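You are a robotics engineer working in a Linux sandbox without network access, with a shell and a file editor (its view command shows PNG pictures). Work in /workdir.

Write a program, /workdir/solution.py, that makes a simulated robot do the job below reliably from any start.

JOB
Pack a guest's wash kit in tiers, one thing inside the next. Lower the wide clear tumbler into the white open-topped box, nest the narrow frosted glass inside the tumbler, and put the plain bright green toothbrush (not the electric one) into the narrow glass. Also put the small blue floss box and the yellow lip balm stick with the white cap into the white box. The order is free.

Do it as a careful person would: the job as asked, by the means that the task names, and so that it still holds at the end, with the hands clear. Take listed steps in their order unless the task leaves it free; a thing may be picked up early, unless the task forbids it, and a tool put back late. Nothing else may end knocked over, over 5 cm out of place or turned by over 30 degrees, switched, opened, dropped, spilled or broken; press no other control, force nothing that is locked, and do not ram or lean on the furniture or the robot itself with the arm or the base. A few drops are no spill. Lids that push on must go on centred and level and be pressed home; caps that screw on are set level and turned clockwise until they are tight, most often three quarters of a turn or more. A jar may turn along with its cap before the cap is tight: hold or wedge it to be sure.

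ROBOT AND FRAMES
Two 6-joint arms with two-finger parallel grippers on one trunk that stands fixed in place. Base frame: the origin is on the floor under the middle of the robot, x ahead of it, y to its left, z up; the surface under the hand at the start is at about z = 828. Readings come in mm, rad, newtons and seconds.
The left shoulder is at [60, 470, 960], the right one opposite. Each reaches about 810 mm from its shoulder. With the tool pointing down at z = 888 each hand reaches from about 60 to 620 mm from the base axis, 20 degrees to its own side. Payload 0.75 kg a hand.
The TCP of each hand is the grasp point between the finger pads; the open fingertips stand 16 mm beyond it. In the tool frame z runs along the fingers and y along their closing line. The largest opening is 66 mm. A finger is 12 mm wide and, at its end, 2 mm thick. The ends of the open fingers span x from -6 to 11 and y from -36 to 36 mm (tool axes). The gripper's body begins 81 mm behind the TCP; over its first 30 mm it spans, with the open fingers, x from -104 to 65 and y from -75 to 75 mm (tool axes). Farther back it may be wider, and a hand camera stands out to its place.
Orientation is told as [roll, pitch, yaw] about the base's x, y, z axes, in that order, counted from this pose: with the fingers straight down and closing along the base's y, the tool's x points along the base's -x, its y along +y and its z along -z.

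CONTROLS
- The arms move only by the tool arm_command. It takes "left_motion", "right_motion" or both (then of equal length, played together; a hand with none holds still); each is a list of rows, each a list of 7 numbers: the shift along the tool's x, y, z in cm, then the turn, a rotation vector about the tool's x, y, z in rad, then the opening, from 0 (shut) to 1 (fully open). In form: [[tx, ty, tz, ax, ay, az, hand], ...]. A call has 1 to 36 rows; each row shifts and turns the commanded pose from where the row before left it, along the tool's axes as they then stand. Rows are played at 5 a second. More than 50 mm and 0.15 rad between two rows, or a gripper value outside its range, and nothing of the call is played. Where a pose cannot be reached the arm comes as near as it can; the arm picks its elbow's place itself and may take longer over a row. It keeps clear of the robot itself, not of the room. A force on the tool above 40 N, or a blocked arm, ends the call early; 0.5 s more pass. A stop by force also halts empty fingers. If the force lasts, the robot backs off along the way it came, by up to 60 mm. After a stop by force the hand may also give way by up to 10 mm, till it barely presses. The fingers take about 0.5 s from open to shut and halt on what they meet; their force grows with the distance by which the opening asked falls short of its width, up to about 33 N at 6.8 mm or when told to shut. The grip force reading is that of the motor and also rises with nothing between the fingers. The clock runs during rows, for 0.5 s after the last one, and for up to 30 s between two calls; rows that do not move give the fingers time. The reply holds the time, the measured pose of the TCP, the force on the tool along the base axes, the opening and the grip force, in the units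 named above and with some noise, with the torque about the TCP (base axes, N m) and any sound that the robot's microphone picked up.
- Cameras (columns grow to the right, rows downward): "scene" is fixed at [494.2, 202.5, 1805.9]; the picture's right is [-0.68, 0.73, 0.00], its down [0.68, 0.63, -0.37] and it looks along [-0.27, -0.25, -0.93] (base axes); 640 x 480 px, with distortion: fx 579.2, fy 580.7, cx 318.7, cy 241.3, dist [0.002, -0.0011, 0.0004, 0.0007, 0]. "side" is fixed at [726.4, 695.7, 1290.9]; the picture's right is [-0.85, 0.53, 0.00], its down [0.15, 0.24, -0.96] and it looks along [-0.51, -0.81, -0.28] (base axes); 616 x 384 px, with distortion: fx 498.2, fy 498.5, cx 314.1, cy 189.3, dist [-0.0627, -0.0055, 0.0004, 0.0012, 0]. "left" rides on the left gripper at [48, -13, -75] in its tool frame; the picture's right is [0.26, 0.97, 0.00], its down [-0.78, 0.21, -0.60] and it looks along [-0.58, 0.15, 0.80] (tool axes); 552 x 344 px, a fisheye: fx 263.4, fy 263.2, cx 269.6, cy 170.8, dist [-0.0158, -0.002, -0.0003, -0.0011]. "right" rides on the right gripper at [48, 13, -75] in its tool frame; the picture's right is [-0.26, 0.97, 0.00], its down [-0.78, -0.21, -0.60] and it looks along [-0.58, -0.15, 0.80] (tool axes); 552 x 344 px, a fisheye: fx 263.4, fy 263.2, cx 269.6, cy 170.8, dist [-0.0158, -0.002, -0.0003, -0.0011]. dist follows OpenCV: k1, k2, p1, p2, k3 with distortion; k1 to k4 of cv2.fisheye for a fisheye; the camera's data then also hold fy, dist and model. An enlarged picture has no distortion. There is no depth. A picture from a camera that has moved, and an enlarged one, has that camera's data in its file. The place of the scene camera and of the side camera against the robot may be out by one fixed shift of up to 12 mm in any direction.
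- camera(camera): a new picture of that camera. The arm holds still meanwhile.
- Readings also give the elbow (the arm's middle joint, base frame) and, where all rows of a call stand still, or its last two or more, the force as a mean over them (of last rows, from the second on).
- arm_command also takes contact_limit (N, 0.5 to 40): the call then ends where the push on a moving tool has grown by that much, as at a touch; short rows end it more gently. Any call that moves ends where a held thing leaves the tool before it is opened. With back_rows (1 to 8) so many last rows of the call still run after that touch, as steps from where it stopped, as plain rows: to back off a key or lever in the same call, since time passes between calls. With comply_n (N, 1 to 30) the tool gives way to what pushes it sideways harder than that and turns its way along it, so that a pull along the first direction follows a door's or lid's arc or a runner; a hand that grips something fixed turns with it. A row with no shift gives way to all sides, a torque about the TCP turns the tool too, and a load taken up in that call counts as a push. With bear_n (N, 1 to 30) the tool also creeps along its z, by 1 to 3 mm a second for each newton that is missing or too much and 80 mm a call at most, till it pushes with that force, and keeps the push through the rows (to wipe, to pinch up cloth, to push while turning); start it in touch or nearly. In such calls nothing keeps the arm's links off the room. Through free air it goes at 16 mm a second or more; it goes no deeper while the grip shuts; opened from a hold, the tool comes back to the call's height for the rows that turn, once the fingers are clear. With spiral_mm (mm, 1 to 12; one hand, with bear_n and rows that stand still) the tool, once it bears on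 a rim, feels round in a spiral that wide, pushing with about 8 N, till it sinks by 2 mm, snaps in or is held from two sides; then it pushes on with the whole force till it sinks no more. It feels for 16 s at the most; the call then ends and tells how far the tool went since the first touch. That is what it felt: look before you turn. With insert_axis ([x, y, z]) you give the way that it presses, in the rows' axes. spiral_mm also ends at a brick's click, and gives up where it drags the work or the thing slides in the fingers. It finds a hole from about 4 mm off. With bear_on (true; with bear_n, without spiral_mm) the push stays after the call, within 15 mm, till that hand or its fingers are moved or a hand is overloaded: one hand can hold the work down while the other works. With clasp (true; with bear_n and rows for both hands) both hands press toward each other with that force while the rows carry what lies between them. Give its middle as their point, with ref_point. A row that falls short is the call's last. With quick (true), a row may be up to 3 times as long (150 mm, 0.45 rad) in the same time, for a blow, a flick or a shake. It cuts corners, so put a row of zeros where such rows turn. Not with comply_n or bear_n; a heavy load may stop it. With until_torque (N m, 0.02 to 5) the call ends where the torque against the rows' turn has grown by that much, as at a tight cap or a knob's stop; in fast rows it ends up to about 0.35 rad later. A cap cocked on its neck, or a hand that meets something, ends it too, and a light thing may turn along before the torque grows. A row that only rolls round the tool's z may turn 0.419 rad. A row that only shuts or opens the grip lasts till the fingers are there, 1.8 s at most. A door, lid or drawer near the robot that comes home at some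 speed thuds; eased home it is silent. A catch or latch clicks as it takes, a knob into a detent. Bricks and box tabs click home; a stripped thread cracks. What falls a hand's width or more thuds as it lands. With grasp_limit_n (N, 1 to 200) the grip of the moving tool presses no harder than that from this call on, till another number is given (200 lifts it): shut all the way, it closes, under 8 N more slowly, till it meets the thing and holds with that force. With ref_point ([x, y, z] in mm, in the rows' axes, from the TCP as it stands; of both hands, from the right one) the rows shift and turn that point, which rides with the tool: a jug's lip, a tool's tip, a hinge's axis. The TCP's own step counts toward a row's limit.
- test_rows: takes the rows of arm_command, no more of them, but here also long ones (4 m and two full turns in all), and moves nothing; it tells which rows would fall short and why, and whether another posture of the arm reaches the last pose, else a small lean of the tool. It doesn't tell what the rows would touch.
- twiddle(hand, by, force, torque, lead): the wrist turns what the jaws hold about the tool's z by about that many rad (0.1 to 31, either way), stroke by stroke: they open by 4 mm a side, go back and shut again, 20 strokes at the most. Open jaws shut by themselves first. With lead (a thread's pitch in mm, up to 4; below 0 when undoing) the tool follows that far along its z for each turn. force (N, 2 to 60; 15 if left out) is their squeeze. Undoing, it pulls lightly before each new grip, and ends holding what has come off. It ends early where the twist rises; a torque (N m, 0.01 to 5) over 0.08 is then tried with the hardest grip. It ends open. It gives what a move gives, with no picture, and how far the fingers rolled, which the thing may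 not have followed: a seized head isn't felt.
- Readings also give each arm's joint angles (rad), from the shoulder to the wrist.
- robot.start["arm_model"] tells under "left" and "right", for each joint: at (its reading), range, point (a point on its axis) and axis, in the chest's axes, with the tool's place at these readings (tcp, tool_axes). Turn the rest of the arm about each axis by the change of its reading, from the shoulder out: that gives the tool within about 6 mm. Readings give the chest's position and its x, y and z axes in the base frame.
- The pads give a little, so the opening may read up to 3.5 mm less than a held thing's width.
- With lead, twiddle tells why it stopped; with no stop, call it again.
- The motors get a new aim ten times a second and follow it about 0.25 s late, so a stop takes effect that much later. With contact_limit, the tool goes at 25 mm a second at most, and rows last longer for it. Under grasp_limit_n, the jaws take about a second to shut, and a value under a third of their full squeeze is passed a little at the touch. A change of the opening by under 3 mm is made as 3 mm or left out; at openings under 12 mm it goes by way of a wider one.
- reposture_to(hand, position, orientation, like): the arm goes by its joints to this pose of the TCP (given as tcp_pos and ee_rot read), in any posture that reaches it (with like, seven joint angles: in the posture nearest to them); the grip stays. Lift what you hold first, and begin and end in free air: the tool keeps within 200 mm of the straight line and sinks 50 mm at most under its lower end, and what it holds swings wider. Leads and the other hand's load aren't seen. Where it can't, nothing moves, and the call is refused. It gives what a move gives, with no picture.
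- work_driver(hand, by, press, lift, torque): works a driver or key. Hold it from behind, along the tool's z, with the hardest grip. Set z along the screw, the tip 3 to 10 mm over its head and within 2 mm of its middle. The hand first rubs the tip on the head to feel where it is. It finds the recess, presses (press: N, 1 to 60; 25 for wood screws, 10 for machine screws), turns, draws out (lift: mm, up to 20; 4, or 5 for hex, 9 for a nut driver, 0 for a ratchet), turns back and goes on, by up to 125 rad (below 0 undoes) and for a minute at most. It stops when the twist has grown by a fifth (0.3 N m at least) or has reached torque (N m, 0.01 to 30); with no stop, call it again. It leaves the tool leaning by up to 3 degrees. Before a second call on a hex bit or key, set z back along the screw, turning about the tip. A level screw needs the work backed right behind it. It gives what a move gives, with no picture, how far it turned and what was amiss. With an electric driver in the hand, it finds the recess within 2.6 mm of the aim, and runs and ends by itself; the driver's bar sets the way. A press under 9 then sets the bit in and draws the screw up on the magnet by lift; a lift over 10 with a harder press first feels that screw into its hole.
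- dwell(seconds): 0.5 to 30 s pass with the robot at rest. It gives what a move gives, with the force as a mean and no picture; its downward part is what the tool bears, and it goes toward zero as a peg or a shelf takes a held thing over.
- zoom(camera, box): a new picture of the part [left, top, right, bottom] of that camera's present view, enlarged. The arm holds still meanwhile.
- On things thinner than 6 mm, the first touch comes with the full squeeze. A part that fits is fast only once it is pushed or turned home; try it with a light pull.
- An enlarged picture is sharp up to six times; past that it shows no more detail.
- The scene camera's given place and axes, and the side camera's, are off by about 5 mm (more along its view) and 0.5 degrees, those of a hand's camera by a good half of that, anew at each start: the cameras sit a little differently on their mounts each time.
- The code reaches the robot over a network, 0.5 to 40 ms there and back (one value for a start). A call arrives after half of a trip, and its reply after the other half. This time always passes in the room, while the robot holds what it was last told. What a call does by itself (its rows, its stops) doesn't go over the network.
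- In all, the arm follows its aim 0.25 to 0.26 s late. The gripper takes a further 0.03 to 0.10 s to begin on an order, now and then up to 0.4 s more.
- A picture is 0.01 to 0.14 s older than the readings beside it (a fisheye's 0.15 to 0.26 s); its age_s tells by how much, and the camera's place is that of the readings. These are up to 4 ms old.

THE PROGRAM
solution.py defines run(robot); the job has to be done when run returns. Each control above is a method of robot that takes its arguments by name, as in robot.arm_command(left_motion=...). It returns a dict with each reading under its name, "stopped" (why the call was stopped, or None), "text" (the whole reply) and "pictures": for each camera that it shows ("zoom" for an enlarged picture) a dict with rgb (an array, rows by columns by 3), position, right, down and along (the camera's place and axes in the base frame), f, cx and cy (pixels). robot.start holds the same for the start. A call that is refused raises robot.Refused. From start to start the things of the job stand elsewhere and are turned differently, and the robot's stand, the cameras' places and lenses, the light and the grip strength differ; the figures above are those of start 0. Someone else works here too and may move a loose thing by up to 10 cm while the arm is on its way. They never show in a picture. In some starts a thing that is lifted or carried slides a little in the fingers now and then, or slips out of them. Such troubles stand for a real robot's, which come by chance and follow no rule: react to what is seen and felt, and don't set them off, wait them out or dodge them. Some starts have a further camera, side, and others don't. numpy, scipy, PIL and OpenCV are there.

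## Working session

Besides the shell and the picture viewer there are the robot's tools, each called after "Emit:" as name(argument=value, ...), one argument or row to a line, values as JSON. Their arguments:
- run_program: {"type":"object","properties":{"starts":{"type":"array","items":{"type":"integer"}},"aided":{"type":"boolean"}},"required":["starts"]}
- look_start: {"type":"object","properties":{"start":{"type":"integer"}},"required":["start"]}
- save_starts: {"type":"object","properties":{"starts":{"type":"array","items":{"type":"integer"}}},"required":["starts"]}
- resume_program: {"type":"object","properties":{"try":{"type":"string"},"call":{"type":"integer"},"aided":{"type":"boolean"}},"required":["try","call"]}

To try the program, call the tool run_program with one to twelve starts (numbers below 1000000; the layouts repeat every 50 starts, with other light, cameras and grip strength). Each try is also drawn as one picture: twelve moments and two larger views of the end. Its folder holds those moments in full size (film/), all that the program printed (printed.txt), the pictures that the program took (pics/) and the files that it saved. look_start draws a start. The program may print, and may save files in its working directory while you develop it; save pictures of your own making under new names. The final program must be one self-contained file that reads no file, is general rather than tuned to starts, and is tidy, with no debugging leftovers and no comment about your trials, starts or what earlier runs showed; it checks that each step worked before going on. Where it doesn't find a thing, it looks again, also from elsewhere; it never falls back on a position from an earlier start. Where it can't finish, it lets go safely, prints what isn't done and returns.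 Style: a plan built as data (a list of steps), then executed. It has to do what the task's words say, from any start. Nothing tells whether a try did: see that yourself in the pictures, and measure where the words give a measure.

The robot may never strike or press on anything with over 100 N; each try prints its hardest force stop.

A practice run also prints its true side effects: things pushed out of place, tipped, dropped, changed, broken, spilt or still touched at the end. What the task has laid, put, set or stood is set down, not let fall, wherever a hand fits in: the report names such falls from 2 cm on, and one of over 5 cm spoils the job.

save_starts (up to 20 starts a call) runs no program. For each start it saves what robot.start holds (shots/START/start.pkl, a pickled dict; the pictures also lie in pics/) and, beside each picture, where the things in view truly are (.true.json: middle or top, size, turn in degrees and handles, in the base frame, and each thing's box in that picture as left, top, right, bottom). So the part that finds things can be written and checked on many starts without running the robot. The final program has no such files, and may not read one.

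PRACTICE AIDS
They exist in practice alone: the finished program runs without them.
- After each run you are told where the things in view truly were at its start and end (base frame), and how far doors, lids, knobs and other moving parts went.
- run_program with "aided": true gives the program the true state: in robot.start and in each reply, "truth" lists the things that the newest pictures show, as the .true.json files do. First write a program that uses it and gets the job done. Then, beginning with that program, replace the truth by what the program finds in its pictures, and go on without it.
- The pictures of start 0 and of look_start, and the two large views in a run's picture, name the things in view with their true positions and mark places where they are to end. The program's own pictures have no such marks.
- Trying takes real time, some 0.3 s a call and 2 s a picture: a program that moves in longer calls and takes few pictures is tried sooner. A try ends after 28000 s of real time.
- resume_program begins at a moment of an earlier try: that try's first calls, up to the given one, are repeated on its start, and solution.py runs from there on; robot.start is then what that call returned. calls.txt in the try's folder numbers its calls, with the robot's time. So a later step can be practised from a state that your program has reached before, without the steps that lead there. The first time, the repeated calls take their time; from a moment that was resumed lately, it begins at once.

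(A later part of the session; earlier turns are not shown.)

```bash
cd /workdir && cat src/p6_plan.py
```

```text
# ---------------------------------------------------------------- grips and ways

LIFT, SKIM, OVER = 35.0, 12.0, 16.0
RELAY = 7.0


@dataclass(frozen=True)
class Grips:
    """Ways to hold a thing by a part of one width."""
    poses: np.ndarray    # of the hand in the thing's frame
    cost: np.ndarray
    turns: np.ndarray    # that leave the thing the same
    width: float
    force: float
    ready: float         # the opening to take the thing with

    @property
    def loose(self):
        """The opening to let go with."""
        return max(self.width + 6, 15)

    def at(self, poses):
        """The hand for each of the thing's poses, each turn and each grip."""
        return poses[:, None, None] @ self.turns[:, None] @ self.poses


def grips_of(name, spots, leans, turns, width, force, ready, best_lean=0.0, past=5.0, frame=UPRIGHT):
    """Grips with the pads at the (x, y, z, yaw, cost) spots of a frame and the fingertips `past` them."""
    index, lean = combos(range(len(spots)), leans)
    x, y, z, yaw, cost = np.array(spots, float)[index.astype(int)].T
    poses = frame @ shift(x, y, z) @ pointing(yaw * DEG, lean * DEG) @ shift(-3.5, 0, past - FINGERTIP)
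    clear = clearance(hand_body(ready), poses, [(name, UPRIGHT)]) > 3
    cost = cost + ((np.abs(lean) - best_lean) / 45) ** 2
    return Grips(poses[clear], cost[clear], spin(Z, np.arange(turns) * 2 * np.pi / turns), width, force, ready)


def all_grips():
    """For each thing, first the grips for it as it stands, then those for when it has fallen over."""
    walls = [(0, 48, 0), (0, -48, 0), (73, 0, 90), (-73, 0, 90)]
    slant, steep, crosswise = np.arange(-60, 61, 10), np.arange(-30, 31, 15), np.r_[-120:-74:15, 75:121:15]
    face = shift(z=25) @ spin(X, np.pi / 2)
    return {
        "box": [grips_of("box", [(x, y, z, yaw + flip, abs(x) / 40 + (z - 104) / 3) for x, y, yaw in walls
                                 for flip in (0, 180) for z in (104, 110)], np.arange(-10, 71, 10), 1, 4, 200, 25)],
        "tumbler": [grips_of("tumbler", [(0, y, 73, 0, 0) for y in (-38.5, 38.5)], np.arange(-20, 41, 10), 24, 3, 200, 29)],
        "glass": [grips_of("glass", [(0, 0, 89, 0, 0), (0, 0, 95, 0, 0.7)], np.arange(-10, 71, 10), 24, 50, 22, WIDEST)],
        "floss": [grips_of("floss", [(0, 0, 44, 0, 0)], slant, 2, 18, 14, 44),
                  grips_of("floss", [(0, 0, 39, 90, 1)], np.arange(-70, 71, 10), 2, 45, 14, WIDEST, past=4),
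                  grips_of("floss", [(0, 0, 0, yaw, 1) for yaw in (90, 270)], steep, 2, 45, 14, WIDEST, past=3, frame=face),
                  grips_of("floss", [(0, 0, 0, yaw, 1) for yaw in (0, 180)], steep, 2, 50, 14, WIDEST, past=3, frame=face)],
        "balm": [grips_of("balm", [(0, 0, 58, 0, 0)], slant, 24, 18, 14, 44),
                 grips_of("balm", [(0, 0, 40, 0, 1)], crosswise, 24, 18, 14, 38, 90, 3)],
        "brush": [grips_of("brush", [(0, 0, z, 0, 0) for z in (125, 138)], np.r_[-110:-39:10, 40:111:10], 24, 9, 25, 35, 80, 3)],
    }


GRIPS = all_grips()


@dataclass
class Step:
    """Set a thing down at one of the targets, given in its holder's frame or, without a holder, on the counter."""
    name: str
    holder: str
    targets: np.ndarray
    costs: np.ndarray
    words: str

    def poses(self, things):
        return things[self.holder] @ self.targets if self.holder else self.targets


def packing(name, end):
    """The step that packs a thing, with the tumbler at this end (1 or -1) of the box."""
    holder = HOLDERS[name]
    if name == "tumbler":
        targets, costs = shift([26.0 * end]), [0]
    elif name == "floss":    # tipped a little, so that its foot goes to a side while the hand stays in the middle
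        along, side, high = combos([-43], [-1, 1], [3, 6, 9])
        targets, costs = shift(along * end, 21 * side, high) @ spin(X, 10 * DEG * side), high / 6
    elif name == "balm":
        along, side = combos([-56, -49, -42, -35, -28], [-3, 0, 3])
        targets, costs = shift(along * end, side), 0 * side
    else:
        targets, costs = shift([0.0]), [0]
    return Step(name, holder, shift(z=KINDS[holder].floor) @ targets, np.array(costs, float),
                f"put the {KINDS[name].title} into the {KINDS[holder].title}")


def setting(name, pose, words):
    return Step(name, None, pose[None], np.zeros(1), words)


def homing(home):
    off, way, yaw = combos([3, 17, 31], np.arange(105, 256, 25) * DEG, np.arange(-18, 19, 9) * DEG)
    targets = shift(off * np.cos(way), off * np.sin(way)) @ home @ spin(Z, yaw)
    return Step("box", None, targets, (off / 28) ** 2 + (yaw / 0.27) ** 2, "put the white box back")


@dataclass
class Move:
    """One hand takes a thing and sets it down at a target."""
    step: Step
    hand: str
    grips: Grips
    grip: np.ndarray     # the hand in the thing's frame as it is taken
    target: np.ndarray
    cost: float
    retries: int = 0

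    @property
    def name(self):
        return self.step.name


def inside(name, things, holder=None):
    """Whether a thing's foot is down in its holder."""
    holder = holder or HOLDERS.get(name)
    if holder not in things or name not in things:
        return False
    kind, foot = KINDS[holder], (invert(things[holder]) @ things[name])[:3, 3]
    within = np.hypot(*foot[:2]) < kind.half[0] if kind.round else (np.abs(foot[:2]) < kind.half).all()
    return bool(within and -10 < foot[Z] < kind.height / 2)


def holders_of(name):
    return [HOLDERS[name], *holders_of(HOLDERS[name])] if name in HOLDERS else []


def rise_of(name, pose, things):
    """How far a thing at this pose is lifted straight up before it is free. The box only skims the counter."""
    tops = [things[holder][Z, 3] + KINDS[holder].height for holder in holders_of(name) if inside(name, {**things, name: pose}, holder)]
    return max([SKIM if name == "box" else LIFT] + [top + OVER - pose[Z, 3] for top in tops])


def contents(name, things):
    held = [other for other, holder in HOLDERS.items() if holder == name and inside(other, things)]
    return held + [inner for other in held for inner in contents(other, things)]


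def apart_from(things, *names):
    return [(name, pose) for name, pose in things.items() if name not in names]


def tightness(gap, least=2.0):
    return np.where(gap > least, 12 / np.maximum(gap, least), np.inf)


def stands(pose):
    return pose[Z, Z] > 0.7


def resting(name, pose, holder, things):
    """How a thing comes to rest that is let go at this pose."""
    level = things[holder][Z, 3] + KINDS[holder].floor if holder else COUNTER
    if stands(pose):
        return shift(z=level) @ flat(place_of(pose))
    return shift(z=level - apply(pose, BODIES[name].points)[:, Z].min()) @ pose


def after(move, things):
    """Where the things are once a move is made."""
    change = resting(move.name, move.target, move.step.holder, things) @ invert(things[move.name])
    return {**things, **{name: change @ things[name] for name in [move.name] + contents(move.name, things)}}


@dataclass
class Load:
    """What a hand moves with: its opening and, if it holds a thing, that thing's name and pose in the hand."""
    opening: float
    name: str = None
    pose: np.ndarray = None


class Planner:
    """Chooses grips, ways and places. With `caution` at 1 it leaves room for what later pictures will correct."""

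    def __init__(self, belief, counter, caution, failures=()):
        self.belief, self.counter, self.caution = belief, counter, caution
        self.failures = failures    # (name, hand, its pose) of the grips that have led to trouble

    def strain(self, hand, poses, rise):
        """The cost of reaching these poses and the ones `rise` above them."""
        arm = self.belief.arms[hand]
        low, high = (self.belief.joints(hand, shift(z=z) @ poses) for z in (0, rise))
        slack = np.minimum(arm.slack(low), arm.slack(high))
        cost = 0.12 / np.maximum(slack + 0.08, 0.01) + 26 * np.maximum(arm.EASY_BEND - high[..., 2], 0) ** 2
        return np.where(slack > 0.1 * self.caution - 0.07, cost, np.inf)

    def crowding(self, cost, poses, opening, others, on_counter=True):
        """The cost with that added of what the hand comes close to on its way straight down."""
        gap = np.full(cost.shape, 40.0)
        for z in (0, 12, 30, 55):
            left = np.isfinite(cost) & (gap > 1.2)
            gap[left] = np.minimum(gap[left], clearance(hand_body(opening), shift(z=z) @ poses[left], others,
                                                        self.counter if on_counter else None))
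        return cost + tightness(gap, 1.2 + 1.6 * self.caution)

    def taking(self, name, hand, grips, things):
        """The cost of taking a thing by each grip, and the turn for it."""
        poses = grips.at(things[name][None])[0]
        cost = self.strain(hand, poses, rise_of(name, things[name], things)) + grips.cost
        cost = cost + sum(2.0 * (extent(step_of(invert(pose) @ poses)) < 130) for *who, pose in self.failures if who == [name, hand])
        cost = self.crowding(cost, poses, grips.ready, apart_from(things, name))
        return cost.min(0), cost.argmin(0)

    def leaving(self, step, hand, grips, things, cost=0.0):
        """The cost of setting a thing down, for each of the step's targets, each turn and each grip."""
        targets, others = step.poses(things), apart_from(things, step.name, *contents(step.name, things))
        gap = clearance(BODIES[step.name], shift(z=9) @ targets, others)
        snug = tightness(np.maximum(gap, 0) + 4 if step.holder else gap, 3)
        poses = grips.at(targets)
        cost = cost + (step.costs + snug)[:, None, None] + self.strain(hand, poses, rise_of(step.name, targets[0], things))
        return self.crowding(cost, poses, grips.loose, [item for item in others if not (item[0] in SMALL and inside(item[0], things))])

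    def move(self, step, things):
        """The best way for one hand to do a step, or None."""
        found, name = [], step.name
        for hand, grips in itertools.product(HANDS, GRIPS[name]):
            take, turn = self.taking(name, hand, grips, things)
            total = self.leaving(step, hand, grips, things, take)
            for n in np.flatnonzero(np.isfinite(total.min((0, 1)))):
                k, t = np.unravel_index(total[..., n].argmin(), total.shape[:2])
                first, target = grips.turns[turn[n]], step.poses(things)[k] @ grips.turns[t]
                found.append(Move(step, hand, grips, first @ grips.poses[n], target @ invert(first), total[k, t, n]))
        best = None
        for move in sorted(found, key=lambda move: move.cost)[:6]:
            if best and best.cost <= move.cost:
                break
            start, end = (shift(z=rise_of(name, pose, things)) @ pose @ move.grip for pose in (things[name], move.target))
            move.cost += self.route(move.hand, start, end, things, Load(move.grips.width, name, invert(move.grip)))[0]
            best = move if move.cost < (best.cost if best else np.inf) else best
        return best

    def gaps(self, hand, path, things, load, ends):
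        """The room around a hand and its load along a path. Less is asked of it near the lanes above the ends."""
        poses, name = self.belief.tool(hand, self.belief.arms[hand].forward(path)), load.name
        others = apart_from(things, name, *contents(name, things))
        gaps = clearance(hand_body(round(load.opening)), poses, others, self.counter)
        if name:
            carried = poses @ load.pose
            if name == "box":    # it hangs from one wall
                if carried[:, Z, Z].min() < np.cos(8 * DEG) or np.abs(np.diff(path, axis=0)).max() > 0.4:
                    return np.full(len(path), -np.inf)
                sag = (45 if abs(invert(load.pose)[Y, Y]) < 0.7 else 16) if contents(name, things) else 8
                carried[:, Z, 3] = np.maximum(carried[:, Z, 3] - sag, COUNTER)
            gaps = np.minimum(gaps, clearance(BODIES[name], carried, others, self.counter))
        astray = np.min([extent(step_of(invert(shift(z=poses[:, Z, 3] - T[Z, 3]) @ T) @ poses)) for T in ends], 0)
        return np.where(astray > 8, gaps + np.clip(12 - 0.2 * astray, 0, 12), 40)

    def route(self, hand, start, end, things, load):
        """A clear way from one pose to the other, as (cost, joint readings or None)."""
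        is_box, best = load.name == "box", (2.0 + 6 * self.caution, np.inf, None)
        toll = 0.1 if is_box and contents("box", things) else 0.0
        for extra, swerve in [(0, swerve) for swerve in (0, 45, 90, 135)[:4 if is_box else 1]] + [(z, 0) for z in (25, 55, 90, 140, 200)]:
            path = self.path(hand, start, end, extra, swerve if is_box else None)
            gap = self.gaps(hand, path, things, load, (start, end)).min()
            if gap > 2.0 + 6 * self.caution:
                merit = 10 + min(gap, 24) - (0.03 + toll) * extra - 0.01 * swerve
                best = max(best, (merit, toll * extra, path), key=lambda item: item[0])
            if gap > 24:
                break
        return best[1:]

    def low_way(self, hand, start, end, things, load):
        """Joint readings that take a load toward a higher pose, just above the counter, as far as there is ample room."""
        arm = self.belief.arms[hand]
        poses = self.belief.tool(hand, arm.forward(np.linspace(*self.belief.joints(hand, np.stack([start, end])), 40)))
        poses[:, Z, 3] = start[Z, 3]
        path = self.belief.joints(hand, poses)
        fine = (self.gaps(hand, path, things, load, [start]) > 28) & (arm.slack(path) > min(0, arm.slack(path[0])) - 0.02)
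        return path[:np.append(fine, False).argmin()]

    def path(self, hand, start, end, extra, swerve):
        """Up, across and down. With a swerve, the hand goes level and straight by way of a point that far before the far end."""
        arm, height = self.belief.arms[hand], max(start[Z, 3], end[Z, 3]) + extra
        lanes = [shift(z=np.linspace(0, height - T[Z, 3], 9)) @ T for T in (start, end)]
        up, down = (self.belief.joints(hand, lane, self.least_bend(hand, lane)) for lane in lanes)
        across = np.linspace(up[-1], down[-1], 40)
        if swerve is not None:
            order = 1 if start[X, 3] < end[X, 3] else -1
            near, far = [lane[-1] for lane in lanes][::order]
            corner = shift(x=-swerve) @ far
            poses = np.vstack([blend(near, corner, np.linspace(0, 1, 30)), blend(corner, far, np.linspace(0, 1, 10))])
            across = self.belief.joints(hand, poses[::order], min(up[-1, 2], down[-1, 2], arm.LEAST_BEND))
        return np.clip(np.vstack([up, across, down[::-1]]), arm.LOW - 0.1, arm.HIGH + 0.07)

    def least_bend(self, hand, lane):
        """On the way up a stretched arm draws in."""
        bend = self.belief.joints(hand, lane[0])[2] + self.belief.mean[self.belief.slot[hand, "joints"]][2]
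        return np.minimum(bend + 0.005 * (lane[:, Z, 3] - lane[0, Z, 3]), Kinematics.LEAST_BEND)

    def spots(self, name, things, upright=True):
        """Free places on the counter for a thing to stand, or to rest as it does now, and the cost of each."""
        pose, kind = things[name], KINDS[name]
        stance = spin(Z, place_of(pose)[2]) if upright else shift(*-(pose @ kind.middle)[:2, 3], -COUNTER) @ pose
        yaws = [0] if kind.round and upright else np.arange(-90, 91, 15 if upright else 30) * DEG
        places = np.stack(combos(np.arange(240, 641, 20), np.arange(-380, 481, 20), yaws), 1)
        poses = shift(z=COUNTER) @ flat(places) @ stance
        foot = BODIES[name].points[apply(stance, BODIES[name].points)[:, Z] < 6]
        room = self.counter.at(self.counter.room, apply(poses, foot)).min(1)
        places, poses, room = places[room > 8], poses[room > 8], room[room > 8]
        apart = clearance(BODIES[name], poses, apart_from(things, name, *contents(name, things)))
        brink = np.clip(self.counter.front + 130 - places[:, X], 0, None) / (35 if kind.round else 100)
        return poses[apart > 16], (tightness(np.minimum(apart, room + 12)) + brink)[apart > 16]

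    def aside(self, name, things):
        """The step that stands a thing on any free place."""
        poses, costs = self.spots(name, things)
        costs = costs + np.linalg.norm(poses[:, :2, 3] - things[name][:2, 3], axis=1) / 100
        best = np.argsort(costs)[:150]
        return Step(name, None, poses[best], costs[best], f"set the {KINDS[name].title} down")

    def relay(self, step, things, upright=True):
        """Moves that do a step by way of a place on the counter, or None."""
        name = step.name
        spots, cost = self.spots(name, things, upright)
        cost = 2 * cost + sum(np.linalg.norm(spots[:, :2, 3] - T[:2, 3], axis=1) for T in (things[name], step.poses(things)[0])) / 400
        if not upright:    # a thing that lies needs room around it for a leaning hand
            cost += 600 / np.min([BODIES[other].distance(apply(invert(T), (spots @ KINDS[name].middle)[:, :3, 3]))
                                  for other, T in apart_from(things, name)], 0).clip(20, 150)
        there, on = np.full((2, len(spots)), np.inf)
        for hand, grips in itertools.product(HANDS, GRIPS[name]):
            ends = np.array([self.taking(name, hand, grips, things)[0], self.leaving(step, hand, grips, things, grips.cost).min((0, 1))])
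            used = np.isfinite(ends).any(0)
            if used.any():
                turns = grips.turns[::max(1, len(grips.turns) // 12), None]
                strain = self.strain(hand, spots[:, None, None] @ turns @ grips.poses[used], LIFT).min(1)
                there, on = np.minimum([there, on], (strain + ends[:, None, used]).min(2))
        fallen = not upright and name != "brush"
        for spot in distinct(spots, cost + there + (0 if fallen else on), 5):
            move = self.move(setting(name, spot, f"move the {KINDS[name].title} to where it is easier to take"), things)
            onward = move and self.moves(step, after(move, things), 1 if fallen else 0)
            if onward:
                return [move] + onward
        return None

    def moves(self, step, things, relays=2):
        """One move that does a step, or more where that is easier; or None."""
        move = self.move(step, things)
        if not relays or move and move.cost < 13:
            return move and [move]
        best = min(filter(None, [move and [move], self.relay(step, things, step.name != "brush")]), key=price, default=None)
        if best is None and relays > 1 and not stands(things[step.name]) and step.name != "brush":
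            return self.relay(step, things, False)
        return best

    def rehearse(self, steps, things):
        """The moves for these steps, or None."""
        plan = []
        for step in steps:
            moves = self.moves(step, things)
            if not moves:
                return None
            for move in moves:
                plan, things = plan + [move], after(move, things)
        return plan

    def filling(self, stations, name, end, things):
        """Roughly, the cost of packing a thing while the box stands at each of the stations."""
        step, best = packing(name, end), np.full(len(stations), np.inf)
        model = {"box": UPRIGHT, "tumbler": packing("tumbler", end).targets[0]}
        for grips in GRIPS[name]:
            poses = grips.at(step.poses(model))
            fit = self.crowding(np.zeros(poses.shape[:3]) + step.costs[:, None, None], poses, grips.loose, apart_from(model, name), False)
            k, t, n = np.nonzero(np.isfinite(fit) & (fit == fit.min(0)) & (fit < fit.min() + 3))
            for hand in HANDS if len(n) else ():
                take = np.minimum(self.taking(name, hand, grips, things)[0], RELAY + grips.cost)
                strain = self.strain(hand, stations[:, None] @ poses[k, t, n], rise_of(name, step.poses(model)[0], model))
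                best = np.minimum(best, (strain + fit[k, t, n] + take[n]).min(1))
        return best

    def stations(self, things, home, todo):
        """Places for the box to be filled at, the best first, as (pose or None for where it is, the tumbler's end)."""
        poses, base = self.spots("box", things)
        grips, carry = GRIPS["box"][0], np.full(len(poses), np.inf)
        for hand in HANDS:
            take = np.minimum(self.taking("box", hand, grips, things)[0], RELAY + grips.cost)
            carry = np.minimum(carry, (self.strain(hand, poses[:, None] @ grips.poses, SKIM) + take).min(1))
        base = np.append(0, base + 4 + 2 * carry + np.linalg.norm(poses[:, :2, 3] - home[:2, 3], axis=1) / 150)
        poses, options = np.concatenate([things["box"][None], poses]), []
        for end in [tumbler_end(things)] if inside("tumbler", things) else (1, -1):
            cost = base.copy()
            for name, count in (("floss", 4000), ("balm", 800), ("tumbler", 500), ("glass", 300)):
                if name in todo:
                    cost[1 + np.argsort(cost[1:])[count:]] = np.inf
                    left = np.isfinite(cost)
                    extra = self.filling(poses[left], name, end, things)
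                    if name == "glass":
                        extra = np.minimum(extra, self.filling(home[None], name, end, things) + 1)
                    cost[left] += extra
            options += [(cost[i], i, end) for i in distinct(poses, cost, 8, True)]
        return [(poses[i] if i else None, end) for _, i, end in sorted(options)]

    def plan(self, things, home, todo):
        """The list of steps that pack these things, or None. The box is filled where the hands reach down into it."""
        plans = []
        for station, end in self.stations(things, home, todo) if set(todo) - {"brush"} else [(None, 1)]:
            fetch = [] if station is None else [setting("box", station, "bring the white box within reach")]
            back = [] if station is None and at_home(things["box"], home) else [homing(home)]
            for late in [("brush",), ("glass", "brush")][:1 + bool(back and "glass" in todo)]:
                steps = (fetch + [packing(name, end) for name in todo if name not in late] + back
                         + [packing(name, end) for name in todo if name in late])
                moves = self.rehearse(steps, things)
                plans += [] if moves is None else [moves]
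            if len(plans) > 2:
                break
        return [move.step for move in min(plans, key=price)] if plans else None


def price(moves):
    return sum(move.cost + 4 for move in moves)


def distinct(poses, cost, count, indices=False):
    """The cheapest few poses that differ clearly from each other."""
    cost, picked = cost.copy(), []
    while len(picked) < count and np.isfinite(cost).any():
        picked.append(cost.argmin())
        change = step_of(invert(poses[picked[-1]]) @ poses) * [1, 1, 1, 100, 100, 100]
        cost[np.linalg.norm(change, axis=1) < 45 + 6 * len(picked)] = np.inf
    return picked if indices else poses[picked]


def tumbler_end(things):
    return 1 if (invert(things["box"]) @ things["tumbler"])[X, 3] > 0 else -1


def at_home(box, home):
    x, y, yaw = place_of(invert(home) @ box)
    return np.hypot(x, y) < 41 and abs(yaw) < 24 * DEG
```

```bash
cd /workdir && cat src/p7_arm.py dbg.py summ.py build.py
```

```text
# ---------------------------------------------------------------- moving

class Arm:
    """Moves one hand to true poses, and makes up for the sag and the friction of its joints."""

    def __init__(self, robot, belief, hand):
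        self.robot, self.belief, self.hand, self.model = robot, belief, hand, belief.arms[hand]
        self.command, self.opening = belief.read[hand], WIDEST
        self.inch_below = 0.0                       # the bend of the elbow under which the arm goes by inches
        self.sense = np.zeros(6)                    # the way that each joint last moved
        self.lag = np.tile([0.0, 1.0], (6, 1))      # each joint's offset, and its friction as a share of the usual
        self.doubt = np.tile(np.diag([0.008, 0.2]) ** 2, (6, 1, 1))

    @property
    def pose(self):
        return self.belief.tool(self.hand)

    @property
    def joints(self):
        return self.model.inverse(self.belief.read[self.hand])

    @property
    def width(self):
        return self.belief.opening[self.hand]

    def usual(self, q):
        """The usual sag and friction of the joints in this posture."""
        reach, fore = self.model.lever(q)
        return (np.array([0, -10 + 42 * reach, 3, 0, 0, 0]) / 1000, np.array([3.5, 5 + 38 * reach, 13, 3, 7, 4]) / 1000)

    def learn(self, drift):
        sag, friction = self.usual(self.joints)
        slopes = np.stack([np.ones(6), -self.sense * friction], 1)
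        self.doubt[:, 0, 0] += drift ** 2
        spread_ = np.einsum("jab,jb->ja", self.doubt, slopes)
        gain = spread_ / ((spread_ * slopes).sum(1, keepdims=True) + 0.002 ** 2)
        surprise = self.joints - self.model.inverse(self.command) - sag - (self.lag * slopes).sum(1)
        self.lag += gain * surprise[:, None]
        self.doubt -= gain[:, :, None] * spread_[:, None, :]

    def play(self, poses, **options):
        """Command these poses, one a row."""
        before = np.concatenate([self.command[None], poses[:-1]])
        steps = np.vstack([np.tile(step / count, (count, 1)) for step in step_of(invert(before) @ poses)
                           for count in [int(extent(step) / 42) + 1]])
        rows = [[*(step[:3] / 10).tolist(), *step[3:].tolist(), self.opening / WIDEST] for step in steps]
        reply = self.robot.arm_command(**{self.hand + "_motion": rows}, **options)
        self.belief.note(reply)
        self.command = functools.reduce(np.matmul, nudge(steps), self.command)
        if reply["stopped"]:
            self.command, self.sense = self.belief.read[self.hand], np.zeros(6)
            self.doubt[:, 0, 0] += 0.01 ** 2
            raise (Overload if "force" in reply["stopped"] else Trouble)(f"the {self.hand} arm {reply['stopped']}")

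    def follow(self, path, pace, touching=False):
        """Go through these joint readings, at most `pace` mm a row. A stretched arm that is stopped goes on by inches."""
        for tries_left in (2, 1, 0):
            try:
                return self.pass_through(path, pace, touching)
            except Overload:
                if not tries_left or self.joints[2] > self.model.EASY_BEND + 0.2:
                    raise
                self.inch_below = max(self.inch_below, self.joints[2] + 0.15)
                path = path[np.abs(path - self.joints).max(1).argmin():]

    def pass_through(self, path, pace, touching):
        path = np.vstack([self.joints, path])
        poses = self.model.forward(path)
        length = np.cumsum(np.append(0, extent(step_of(invert(poses[:-1]) @ poses[1:])) + 1e-6))
        count = int(length[-1] / pace * np.pi / 2) + 2
        calls = count // 30 + 1
        ease = 0.5 - 0.5 * np.cos(np.linspace(0, np.pi, count // calls + 1))
        for call in range(calls):
            way = np.stack([np.interp((call + ease) / calls * length[-1], length, joint) for joint in path.T], 1)
            stages = [stage for before, q in zip(way, way[1:]) for stage in self.stages(before, q)]
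            for first in range(0, len(stages), 32):
                aims = [self.aim(*stage) for stage in stages[first:first + 32]]
                self.play(self.model.forward(np.array(aims + aims[-1:])))
            if not touching:
                self.learn(0.002 + 0.01 * np.abs(way[-1] - way[0]).max())

    def stages(self, before, q):
        """The rows for one step, as (joints, their change, those that rest).

        By inches, shoulder and elbow take turns, the one that lifts first, so that their friction does not add up.
        """
        change = q - before
        if min(before[2], q[2]) > self.inch_below:
            return [(q, change, [])]
        count, rows = int(max(abs(change[1]) / 0.01, abs(change[2]) / 0.02)) + 1, []
        first, second = (1, 2) if change[1] < change[2] else (2, 1)
        for point in np.linspace(before, q, count + 1)[1:]:
            halfway = point - change / count * (np.arange(6) == second)
            rows += [(halfway, np.sign(change), [second])] * 2 + [(point, np.sign(change), [first])] * 2
        return rows

    def aim(self, q, change, resting_joints):
        """The command that brings the joints to q."""
        self.sense = np.clip(self.sense + change / 0.002, -1, 1)
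        self.sense[resting_joints] = 0
        sag, friction = self.usual(q)
        return q - sag - self.lag[:, 0] + 0.9 * self.sense * friction * self.lag[:, 1]

    def glide(self, pose, pace=14.0, touching=False):
        """Go straight to a pose, or as near as the joints allow."""
        path = self.belief.joints(self.hand, blend(self.pose, pose, np.linspace(0, 1, 9)[1:]), 0.3)
        self.follow(np.clip(path, self.model.LOW - 0.15, self.model.HIGH + 0.08), pace, touching)

    def settle(self, pose, beyond=0.0, pace=14.0):
        """Go straight to a pose, and correct until a point this far below the TCP is where it should be."""
        point = invert(pose) @ shift(z=-beyond) @ pose
        for _ in range(4):
            self.glide(pose, pace)
            miss = step_of(invert(pose @ point) @ self.pose @ point)
            if np.linalg.norm(miss[:3]) < 1.6 and np.linalg.norm(miss[3:]) < 1.2 * DEG:
                break
        if np.linalg.norm(miss[:3]) > 6:
            raise Trouble(f"the {self.hand} hand does not get to its aim")

    def lower(self, pose, stage, landing=False):
        """Go down to a pose in stages until the hand no longer follows. Returns how far it stays above the pose."""
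        start, give = self.pose, 4.5 if landing else 7.0
        count = int(max(start[Z, 3] - pose[Z, 3], 0) / stage) + 1
        for aim in blend(start, pose, np.arange(1, count + 1) / count):
            self.glide(aim, touching=True)
            height = self.pose[Z, 3]
            if height - aim[Z, 3] > give:
                if landing:
                    break
                self.glide(shift(z=-5) @ aim, touching=True)
                if height - self.pose[Z, 3] < 2.5:
                    break
            if not landing:
                self.learn(0.004)
        return self.pose[Z, 3] - pose[Z, 3]

    def set_fingers(self, opening, **options):
        self.opening = opening
        self.doubt[:, 0, 0] += 0.005 ** 2
        self.play(np.stack([self.command] * 3), **options)
import time as _time, traceback as _tb, builtins as _bi
_TN={'box':'brush box','tumbler':'rinsing cup','glass':'toothbrush glass','floss':'floss box','balm':'lip balm','brush':'toothbrush'}
_log=open('log.txt','w'); _S={'n':0,'T':{},'call':0,'t':0,'pic':0}
np.set_printoptions(suppress=True,precision=1,linewidth=200)
def _L(*a): _bi.print(f"[{_S['call']} {_S['t']:.0f}s]",*a,file=_log,flush=True)
def print(*a):
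    _L('>>',*a)
    if not a[0].startswith('Plan'): _bi.print(f"[{_S['call']}]",*a)
class _R:
    def __init__(s,r): s.r=r; s.start=r.start; s.Refused=r.Refused
    def __getattr__(s,k):
        def f(**kw):
            r=getattr(s.r,k)(**kw); _S['call']+=1; _S['t']=r.get('clock',_S['t']); _S['T']={t['name']:t for t in r.get('truth',[])} or _S['T']
            if k=='arm_command':
                h='left' if 'left_motion' in kw else 'right'; _S['F']=r[h+'_contact_force']
                if np.linalg.norm(_S['F'])>33: _L('  force',_S['F'],'bend',r[h+'_joint angles'][3])
                if r['stopped']: _L('STOP',r['stopped'],r[h+'_tcp_pos'],'w',r[h+'_gripper_width'])
                for line in r['text'].split('\n'):
                    if any(w in line for w in ('sound','heard','thud','short','reach')): _L('TEXT',line[:200])
            return r
        return f
def _fmt(S): return ' '.join(f"{n[:3]}:{s.clear:.1f}/{s.support:.2f}{'' if s.seen else '!' if s.missing else '?'}" for n,s in S.items() if s.clear>.2)
_fit=Belief.fit
def _fit2(b,v,names,hunt=True):
    before={n:(invert(b.eye(v))@b.pose(n)@KINDS[n].middle)[:3,3] for n in names if n in KINDS}
    S=_fit(b,v,names,hunt)
    if 'fingers' in names: return S
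    jump=max([np.linalg.norm((invert(b.eye(v))@b.pose(n)@KINDS[n].middle)[:3,3]-p) for n,p in before.items() if S[n].seen]+[0])
    k=2 if v.camera!='scene' else 1
    im=cv2.resize(np.ascontiguousarray(v.lens['rgb'][...,::-1]),None,fx=k,fy=k,interpolation=cv2.INTER_CUBIC)
    for n,T in zip(names,b.relative(v,names,b.mean)):
        t=v.trace(KINDS[n].outline,T[None],b.walls(v,n)); o,f=v.edges(t,2)
        for p,c,ff,oo in zip(t.pixel,t.clear,f,o):
            if abs(p).max()<5000: cv2.circle(im,tuple(int(a) for a in np.round((p+.5)*k-.5)),k,(0,255,255) if ff and abs(oo)<1.2 else (0,0,255) if c else (255,128,0),-1)
    cv2.imwrite(f"f{_S['call']:03d}.jpg",im,[cv2.IMWRITE_JPEG_QUALITY,80])
    held=[n for n in names if b.anchors[n].bearer in HANDS]; x=''
    for n in held:
        T=b.pose(n); t=_S['T'].get(_TN[n]); x+=f" held {(T@KINDS[n].middle)[:3,3]} tilt {np.arccos(np.clip(T[2,2],-1,1))/DEG:.1f}"+(f" true {t['centre']} {t['tilt']}" if t else '')
    _L('  fit',v.camera[0],_fmt(S),f'jump {jump:.1f}',x); return S
Belief.fit=_fit2
def _wrap(cls,name,before=None,after=None):
    old=getattr(cls,name)
    def new(s,*a,**k):
        if before: before(s,*a,**k)
        r=old(s,*a,**k)
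        if after: after(s,r,*a,**k)
        return r
    setattr(cls,name,new)
_wrap(Job,'pick',lambda s,m:_L('PICK',m.name,m.hand,f'lean {np.arccos(-m.grip[2,2])/DEG:.0f} cost {m.cost:.1f} from',s.belief.pose(m.name)[:3,3],'to',m.target[:3,3]))
_wrap(Job,'let_go',lambda s,h:_L('LETGO',s.held.name,s.belief.pose(s.held.name)[:3,3]))
_wrap(Job,'carry_low',None,lambda s,r,h,p:_L('  low until',s.arms[h].pose[:3,3],'of',p[:3,3]))
_wrap(Job,'place',lambda s,st:_L('PLACE',st.words))
_wrap(Arm,'lower',None,lambda s,r,pose,*a,**k:_L('  lower',(s.pose-pose)[:3,3],'F',_S['F']))
_wrap(Arm,'settle',None,lambda s,r,pose,*a,**k:_L('  settle',(s.pose-pose)[:3,3],f"{np.linalg.norm(step_of(invert(pose)@s.pose)[3:])/DEG:.1f}"))
_wrap(Arm,'set_fingers',None,lambda s,r,o,**k:_L('  fingers',o,'->',s.width))
import pickle as _pk
def _dump(s,things,home,todo):
    _pk.dump(dict(mean=s.belief.mean,counter=s.counter.__dict__,things=things,home=home,arms={h:a.__dict__ for h,a in s.belief.arms.items()}),open(f"plan{_S['call']:03d}.pkl",'wb'))
_wrap(Planner,'plan',_dump)
_run=run
def run(robot):
    t0=_time.time()
    try: _run(_R(robot))
    finally: _L('END real %.0f cpu %.0f'%(_time.time()-t0,_time.process_time()))
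import sys,glob,re
for d in sorted(glob.glob(f'/workdir/runs/{sys.argv[1]}_*'),key=lambda d:int(d.split('start')[-1])):
    L=open(d+'/log.txt').read().split('\n')
    print(d.split('/')[-1],' '.join(f"{m[1][:3]}{m[2][0]}{m[3]}" for l in L for m in [re.search(r'PICK (\w+) (\w+) lean (\d+)',l)] if m), L[-2][-30:], 'Fstops',sum('STOP' in l and 'force' in l for l in L))
    last=None; n=0
    for l in L:
        if ('>>' in l and 'Plan' not in l) or 'TEXT' in l:
            k=re.sub(r'\d+','',l)[:60]
            if k!=last and n<8: print('    ',re.sub(r'stopped in row \d+ \(\w+ hand\)','',l)[:110]); n+=1
            last=k
import glob,sys
src=''.join(open(f).read() for f in sorted(glob.glob('/workdir/src/p*.py')))
open('/workdir/solution.py','w').write(src+''.join('\n\n'+open(f).read() for f in sys.argv[1:]))
```

```bash
cd /workdir && cat src/p8_job.py
```

```text
# ---------------------------------------------------------------- looking

SEARCH = (180, -420), (780, 420)
SIDE = {"left": 1, "right": -1}
UNSEEN = Sighting(0.0, 0.0, 0, 0.0)


def parked(hand):
    return shift(300, 480 * SIDE[hand], 1140) @ pointing(0)


def lookouts(hand):
    """Poses from which a hand's camera sees the counter, each from another side."""
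    side = SIDE[hand]
    return [shift(x, y * side, z) @ pointing(yaw * side * DEG, lean * DEG) @ spin(X, roll * side * DEG) for x, y, z, yaw, lean, roll
            in ((300, 250, 1130, -45, 0, 0), (300, 40, 1100, 5, -5, 10), (440, 200, 1100, -80, 5, 15), (320, 330, 1120, 0, -10, 0))]


def on_level(name, mm, degrees):
    """The doubt about a thing that rests on a known level."""
    return spread((mm, mm, 0), (0, 0, 0 if KINDS[name].round and name != "brush" else degrees))


class Eyes:
    """Keeps the belief true to the pictures."""

    def __init__(self, robot, belief, counter):
        self.robot, self.belief, self.counter, self.scene = robot, belief, counter, None
        for hand in HANDS:
            belief.fit(belief.take(hand, robot.start["pictures"][hand]), ["fingers"])

    def view(self, camera):
        view = self.belief.take(camera, self.robot.camera(camera=camera)["pictures"][camera])
        if camera == "scene":
            self.scene = view
        return view

    def zoom(self, name, pose):
        """An enlarged scene picture of a thing at this pose, or None where that lies outside the view."""
        scene, kind = self.scene, KINDS[name]
        point = apply(invert(self.belief.eye(scene)), (pose @ kind.middle)[None, :3, 3])[0]
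        pixel, size = scene.project(point), np.array([scene.width, scene.height])
        if not scene.shows(pixel, -15):
            return None
        half = size / size[0] * max(54, 1.4 * (kind.radius + 30) * scene.lens["f"] / point[Z])
        middle = np.clip(pixel, half, size - half)
        box = [int(v) for v in (*(middle - half), *(middle + half))]
        return self.belief.take("scene", self.robot.zoom(camera="scene", box=box)["pictures"]["zoom"])

    def search(self, view, name, low, high):
        """Likely poses of a thing on the counter, where no other thing is."""
        others = apart_from(self.belief.things(), name)
        return [(share, pose) for share, pose in scan(view, self.belief.eye(view), KINDS[name], low, high, COUNTER,
                                                      self.belief.walls(view, name))
                if share > 0.4 and clearance(BODIES[name], pose[None], others)[0] > -1.5]

    def adopt(self, view, name, pose):
        """Note a thing at this pose if the view bears it out. The box keeps the way round that it had."""
        if name == "box" and self.belief.last.get(name, pose)[:3, X] @ pose[:3, X] < 0:
            pose = pose @ spin(Z, np.pi)
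        anchors, boxed = dict(self.belief.anchors), name != "box" and inside(name, {**self.belief.things(), name: pose}, "box")
        self.belief.put(name, shift(z=KINDS["box"].floor * boxed) @ pose, on_level(name, 30, 15), "box" if boxed else None)
        if not self.belief.fit(view, [name], hunt=False)[name].seen:
            self.belief.anchors = anchors

    def find(self, name, low=SEARCH[0], high=SEARCH[1]):
        """Look for a thing in the scene picture, and make sure of the likely places in enlarged ones."""
        likely, close = self.search(self.scene, name, low, high), []
        for share, pose in likely[:4]:
            view = self.zoom(name, pose) if share > likely[0][0] - 0.15 else None
            if view:
                middle = (pose @ KINDS[name].middle)[:2, 3]
                close += [(*item, view) for item in self.search(view, name, middle - 12, middle + 12)]
        if close:
            share, pose, view = max(close, key=lambda item: item[0])
            if share > 0.55:
                self.adopt(view, name, pose)

    def find_from(self, hand):
        """Look for the lost things in a hand's picture."""
        view = self.view(hand)
        self.belief.fit(view, list(self.belief.things()))
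        for name in self.belief.lost():
            found = self.search(view, name, *SEARCH)
            if found and found[0][0] > 0.65:
                self.adopt(view, name, found[0][1])
        self.counter.add(view, self.belief.eye(view), self.belief.things())

    def refit(self, view, name):
        """How a thing shows in a view, allowing for a nudge."""
        sighting = self.belief.fit(view, [name])[name]
        if not sighting.seen and sighting.clear > 0.25:
            mean, cov = self.belief.mean.copy(), self.belief.cov.copy()
            self.belief.loosen(name, spread(6, 8) if self.belief.anchors[name].bearer in HANDS else on_level(name, 6, 6))
            second = self.belief.fit(view, [name])[name]
            if second.seen and second.support > 0.7:
                return second
            self.belief.mean, self.belief.cov = mean, cov
        return sighting

    def closely(self, name):
        """How a thing shows in an enlarged scene picture."""
        view = self.zoom(name, self.belief.pose(name))
        return self.refit(view, name) if view else UNSEEN

    def audit(self):
        """Take a scene picture and forget the things on the counter that have gone from their places."""
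        view, standing = self.view("scene"), self.belief.borne_by(None)
        for name in standing:
            share = view.match(KINDS[name].outline, invert(self.belief.eye(view)) @ self.belief.pose(name)[None], 2.5)[0]
            if share < 0.6 and self.closely(name).missing:
                self.belief.forget(name)
        return [name for name in standing if name not in self.belief.anchors]

    def glance(self, hand, *names):
        """Look with a hand's camera, and with the scene camera where in doubt. Returns the things that were seen."""
        view, seen = self.view(hand), []
        for name, first in self.belief.fit(view, list(self.belief.things())).items():
            named, standing = name in names, name in self.belief.borne_by(None)
            doubted = not first.seen or name == "box" if named else standing and first.missing
            second = self.closely(name) if doubted else UNSEEN
            if named and not first.seen and not second.seen and not (standing and second.missing):
                first = self.refit(view, name)
            if first.seen or second.seen:
                seen.append(name)
            elif standing and (second.missing or named and first.missing):
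                self.belief.forget(name)
                raise Trouble(f"the {KINDS[name].title} is not where it was")
        return seen


# ---------------------------------------------------------------- the job

ATTEMPTS, SEARCHES = 14, 2
CARRYING, FREE = 20.0, 34.0    # mm a row


class Job:
    def __init__(self, robot):
        self.belief, self.counter, self.failures = Belief(robot.start), Counter(), []
        self.eyes, self.planner = Eyes(robot, self.belief, self.counter), Planner(self.belief, self.counter, 0, self.failures)
        self.arms = {hand: Arm(robot, self.belief, hand) for hand in HANDS}
        self.home = None       # where the box stood when it was first taken
        self.held = None       # the move whose thing is in a hand
        self.origin = None     # where that thing was taken from
        self.mapped = False    # whether the hands' cameras have looked over the counter
        self.vain_searches = 0

    def load(self, hand):
        """What a hand carries. The box sags in the fingers, but rights itself as it is set down."""
        arm = self.arms[hand]
        for name in self.belief.borne_by(hand):
            return Load(arm.width, name, invert(self.held.grip) if name == "box" else invert(arm.pose) @ self.belief.pose(name))
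        return Load(arm.width)

    def route(self, hand, start, end):
        return self.planner.route(hand, start, end, self.belief.things(), self.load(hand))[1]

    def travel(self, hand, pose, *watched):
        """Go to a pose by a clear way, with a look at the watched things shortly before it."""
        arm = self.arms[hand]
        path, pace = self.route(hand, arm.pose, pose), CARRYING if self.belief.borne_by(hand) else FREE
        if path is None:
            raise Trouble(f"the {hand} hand has no clear way")
        left = np.linalg.norm(self.belief.tool(hand, arm.model.forward(path))[:, :3, 3] - pose[:3, 3], axis=1)
        split = np.argmax(left < 60)
        if watched and left[0] > 100:
            arm.follow(path[:split], pace)
            self.eyes.glance(hand, *watched)
            path = path[split:]
        arm.follow(path, pace)

    def carry_low(self, hand, pose):
        """Take the held thing toward a higher pose just above the counter, where a fall does least harm."""
        arm = self.arms[hand]
        path = self.planner.low_way(hand, arm.pose, pose, self.belief.things(), self.load(hand))
        for count in range(len(path), 5, -3):
            if self.route(hand, self.belief.tool(hand, arm.model.forward(path[count - 1])), pose) is not None:
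                arm.follow(path[:count], CARRYING)
                self.check_hold()
                return self.watch()

    def park(self, *hands):
        for hand in hands:
            if not self.belief.borne_by(hand) and np.linalg.norm((self.arms[hand].pose - parked(hand))[:3, 3]) > 50:
                self.travel(hand, parked(hand))

    def look_over(self):
        """Find with the scene camera the things whose places are not known."""
        self.eyes.audit()
        for name in self.belief.lost():
            self.eyes.find(name)
        self.counter.add(self.eyes.scene, self.belief.eye(self.eyes.scene), self.belief.things())

    def survey(self):
        """Find every thing, first with the scene camera and then with the hands'. The first survey also maps the counter."""
        belief = self.belief
        self.park(*HANDS)
        self.look_over()
        if self.held and belief.lost():
            self.eyes.find_from(self.held.hand)
        if self.held and belief.lost() and self.held.name != "box":    # the loaded arm may hide it
            self.travel(self.held.hand, shift(z=KINDS["box"].height + OVER) @ self.origin @ self.held.grip)
            self.look_over()
            self.eyes.find_from(self.held.hand)
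        if not self.held and self.vain_searches < SEARCHES:
            for hand in HANDS:
                for pose in lookouts(hand):
                    if not self.mapped or belief.lost():
                        self.travel(hand, pose)
                        self.eyes.find_from(hand)
                self.park(hand)
            self.mapped, self.vain_searches = True, self.vain_searches + bool(belief.lost())

    def watch(self):
        for name in self.eyes.audit():
            raise Trouble(f"the {KINDS[name].title} is not where it was")

    def pick(self, move):
        """Take a thing, lift it, and make sure that it came along."""
        arm, belief, name = self.arms[move.hand], self.belief, move.name

        def above(z):
            return shift(z=z) @ belief.pose(name) @ move.grip

        rise = rise_of(name, belief.pose(name), belief.things())
        self.park(*set(HANDS) - {move.hand})
        self.watch()
        arm.set_fingers(move.grips.ready)
        self.travel(move.hand, above(max(rise, LIFT) + 4), name)
        if name == "brush":    # its handle looks the same when it is pushed along
            belief.loosen(name, on_level(name, 12, 2))
        self.eyes.glance(move.hand, name)
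        arm.settle(above(max(rise, LIFT) - 3))
        self.eyes.glance(move.hand, name)
        if arm.lower(above(0), 18) > 8:
            raise Trouble(f"the fingers met something above the {KINDS[name].title}")
        arm.settle(above(0))
        self.origin = belief.pose(name)
        if name == "box" and self.home is None:
            self.home = self.origin
        arm.set_fingers(0, grasp_limit_n=move.grips.force)
        if not max(0.8, move.grips.width - 6) < arm.width < move.grips.width + 3.5:
            arm.set_fingers(move.grips.ready)
            belief.forget(name)
            raise Trouble(f"the fingers missed the {KINDS[name].title}")
        belief.put(name, self.origin, spread(2, 3), move.hand)
        self.held = replace(move, grip=invert(self.origin) @ arm.pose)
        arm.glide(shift(z=rise) @ arm.pose)
        self.check_hold()
        self.eyes.glance(move.hand, name)

    def holds(self):
        return self.arms[self.held.hand].width > max(0.8, self.held.grips.width * 0.6 - 1.5)

    def check_hold(self):
        if not self.holds():
            raise Trouble(f"the {KINDS[self.held.name].title} has left the fingers")

    def aim(self, step):
        """The target for the held thing as it now sits in the fingers, in its holder's frame."""
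        hand, things = self.held.hand, self.belief.things()
        grips = replace(self.held.grips, poses=invert(self.load(hand).pose)[None], cost=np.zeros(1))
        targets = step.poses(things)[:, None] @ grips.turns
        cost = self.planner.leaving(step, hand, grips, things)[..., 0] + extent(step_of(invert(self.held.target) @ targets)) / 60
        if not np.isfinite(cost).any():
            raise Trouble(f"there is no room to {step.words}")
        self.held.target = targets[np.unravel_index(cost.argmin(), cost.shape)]
        return invert(self.belief.frame(step.holder)) @ self.held.target

    def place(self, step):
        """Set the held thing down, let go and draw the hand back."""
        move, belief, name = self.held, self.belief, step.name
        arm, watched = self.arms[move.hand], [name] + ["box"] * bool(step.holder)
        target = self.aim(step)

        def above(z):
            return shift(z=z) @ belief.frame(step.holder) @ target @ invert(self.load(move.hand).pose)

        rise = rise_of(name, move.target, belief.things())
        if step.holder and not inside(name, belief.things(), "box"):
            self.carry_low(move.hand, above(rise + 6))
        self.travel(move.hand, above(rise + 6), *watched)
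        self.watch()
        for _ in range(1 if name == "box" else 2):
            belief.loosen(name, spread(1.5, 2))
            self.eyes.glance(move.hand, *watched)
            self.check_hold()
            arm.settle(above(rise), KINDS[name].height * 0.7)
        if step.holder:
            if arm.lower(above(rise - OVER - 14), 10) > 7:
                raise Trouble(f"the {KINDS[name].title} caught on a rim")
            arm.settle(above(rise - OVER - 24))
        short = arm.lower(above(8), 25) + 8
        if short < 15:
            short = arm.lower(above(-8), 5, landing=True) - 8
        if short > (24 if name in SMALL and step.holder else 17):
            raise Trouble(f"the {KINDS[name].title} did not go all the way down")
        self.check_hold()
        self.let_go(step.holder)

    def let_go(self, holder):
        move, belief = self.held, self.belief
        arm, name = self.arms[move.hand], move.name
        pose, leaning = resting(name, belief.pose(name), holder, belief.things()), name == "brush" and holder
        arm.set_fingers(WIDEST if leaning else move.grips.loose if holder else move.grips.ready)
        belief.put(name, pose, spread((8, 8, 1), (9, 9, 50)) if leaning else on_level(name, 4, 5), holder)
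        self.held = None
        if leaning:    # going up, a finger would lift it by its head
            arm.glide(arm.pose @ shift(z=-65))
        else:
            arm.glide(above_free(arm.pose, belief.things()))
        if name not in self.eyes.glance(move.hand, name):
            self.park(move.hand)
            self.eyes.view("scene")
            self.confirm(name)

    def confirm(self, name):
        """Make sure that a thing shows where it was put or, if its holder hides it, that it is not beside that."""
        if not self.eyes.closely(name).seen:
            bearer, place = self.belief.anchors[name].bearer, self.belief.pose(name)[:2, 3]
            self.eyes.find(name, place - 170, place + 170)
            if self.belief.anchors[name].bearer != bearer:
                raise Trouble(f"the {KINDS[name].title} did not stay where it was put")

    def do(self, step):
        move = self.planner.move(step, self.belief.things())
        if move is None:
            raise Trouble(f"no hand can {step.words}")
        self.failures.append((move.name, move.hand, self.belief.pose(move.name) @ move.grip))
        self.pick(move)
        self.place(step)
        self.failures.pop()

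    def back_off(self):
        """After a trouble: open fingers that have lost their hold, and lift the hands clear."""
        belief = self.belief
        if self.held and not self.holds():
            move, things = self.held, belief.things()
            holder = move.step.holder if move.step.holder in things else None
            if holder and inside(move.name, {**things, move.name: resting(move.name, things[move.name], holder, things)}):
                self.let_go(holder)
            else:
                self.held = None
                belief.forget(move.name)
                self.arms[move.hand].set_fingers(min(WIDEST, max(move.grips.loose, self.arms[move.hand].width + 6)))
        for hand, arm in self.arms.items():
            name = self.load(hand).name
            if name:
                pose = belief.pose(name)
                rise = rise_of(name, pose, belief.things())
                if rise > LIFT or pose[Z, 3] < COUNTER + rise / 2:
                    arm.glide(shift(z=rise) @ arm.pose)
            elif arm.pose[Z, 3] < COUNTER + 150:
                arm.glide(above_free(arm.pose, belief.things()))

    def unload(self):
        """Stand the held thing on a free place, or put it back while another thing's place is not known."""
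        name = self.held.name
        if self.belief.lost() and name != "box" or not stands(self.origin):
            self.held.target = self.origin
            self.held.step = setting(name, self.origin, f"put the {KINDS[name].title} back")
        else:
            self.held.step = self.planner.aside(name, self.belief.things())
        self.place(self.held.step)

    def plan(self):
        """The list of steps that are left, for the things that have been found; failing that, for as many as can be packed."""
        things = self.belief.things()
        if self.belief.lost() and (self.vain_searches < SEARCHES or "box" not in things):
            raise Trouble("not found: " + ", ".join(KINDS[name].title for name in self.belief.lost()))
        todo = [name for name in HOLDERS if not inside(name, things) and set(things) >= {name, *holders_of(name)}]
        but_one = [[name for name in todo if stuck not in [name, *holders_of(name)]] for stuck in todo[::-1]]
        home = things["box"] if self.home is None else self.home
        for caution, names in [(1, todo)] + [(0, names) for names in [todo, *but_one, []]]:
            plan = Planner(self.belief, self.counter, caution, self.failures).plan(things, home, names)
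            if plan is not None:
                return plan
        return []

    def attempt(self):
        """Set right what a trouble has left, then plan what remains and do it. Returns whether there was any step to do."""
        self.back_off()
        self.survey()
        if self.held:
            self.held.retries += 1
            if self.held.retries == 1 and not self.belief.lost():
                self.place(self.held.step)
            else:
                self.unload()
            self.survey()
        plan = self.plan()
        print("Plan:", "; ".join(step.words for step in plan))
        for step in plan:
            self.do(step)
        self.park(*HANDS)
        self.watch()
        for name in self.belief.things():
            self.confirm(name)
        return bool(plan)

    def withdraw(self):
        """Set down whatever is held, if need be on what lies straight below it, and clear the hands."""
        with contextlib.suppress(Trouble):
            self.back_off()
            if self.held:
                self.unload()
        with contextlib.suppress(Trouble):
            if self.held:
                arm = self.arms[self.held.hand]
                arm.lower(shift(z=COUNTER - 5 - self.belief.pose(self.held.name)[Z, 3]) @ arm.pose, 10)
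                self.let_go(None)
        with contextlib.suppress(Trouble):
            self.back_off()
            self.park(*HANDS)

    def undone(self):
        things = self.belief.things()
        left = [packing(name, 1).words for name in HOLDERS if not inside(name, things)]
        astray = self.home is not None and not ("box" in things and at_home(things["box"], self.home))
        return left + [homing(self.home).words] if astray else left


def above_free(pose, things):
    """The pose straight above this one at which the fingertips are clear of what stands under them."""
    tops = [(pose_ @ KINDS[name].middle)[Z, 3] * 2 - pose_[Z, 3] for name, pose_ in things.items()
            if np.linalg.norm((pose_ @ KINDS[name].middle)[:2, 3] - pose[:2, 3]) < max(KINDS[name].half) + 25]
    return shift(z=max([pose[Z, 3] + LIFT] + [top + FINGERTIP + 15 for top in tops]) - pose[Z, 3]) @ pose


def run(robot):
    job = Job(robot)
    for _ in range(ATTEMPTS):
        try:
            if not job.attempt() or not job.undone():
                break
        except (Trouble, robot.Refused) as trouble:
            print("Trouble:", trouble)
    else:
        job.withdraw()
    print("Not done: " + "; ".join(job.undone()) if job.undone() else "The wash kit is packed.")
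```

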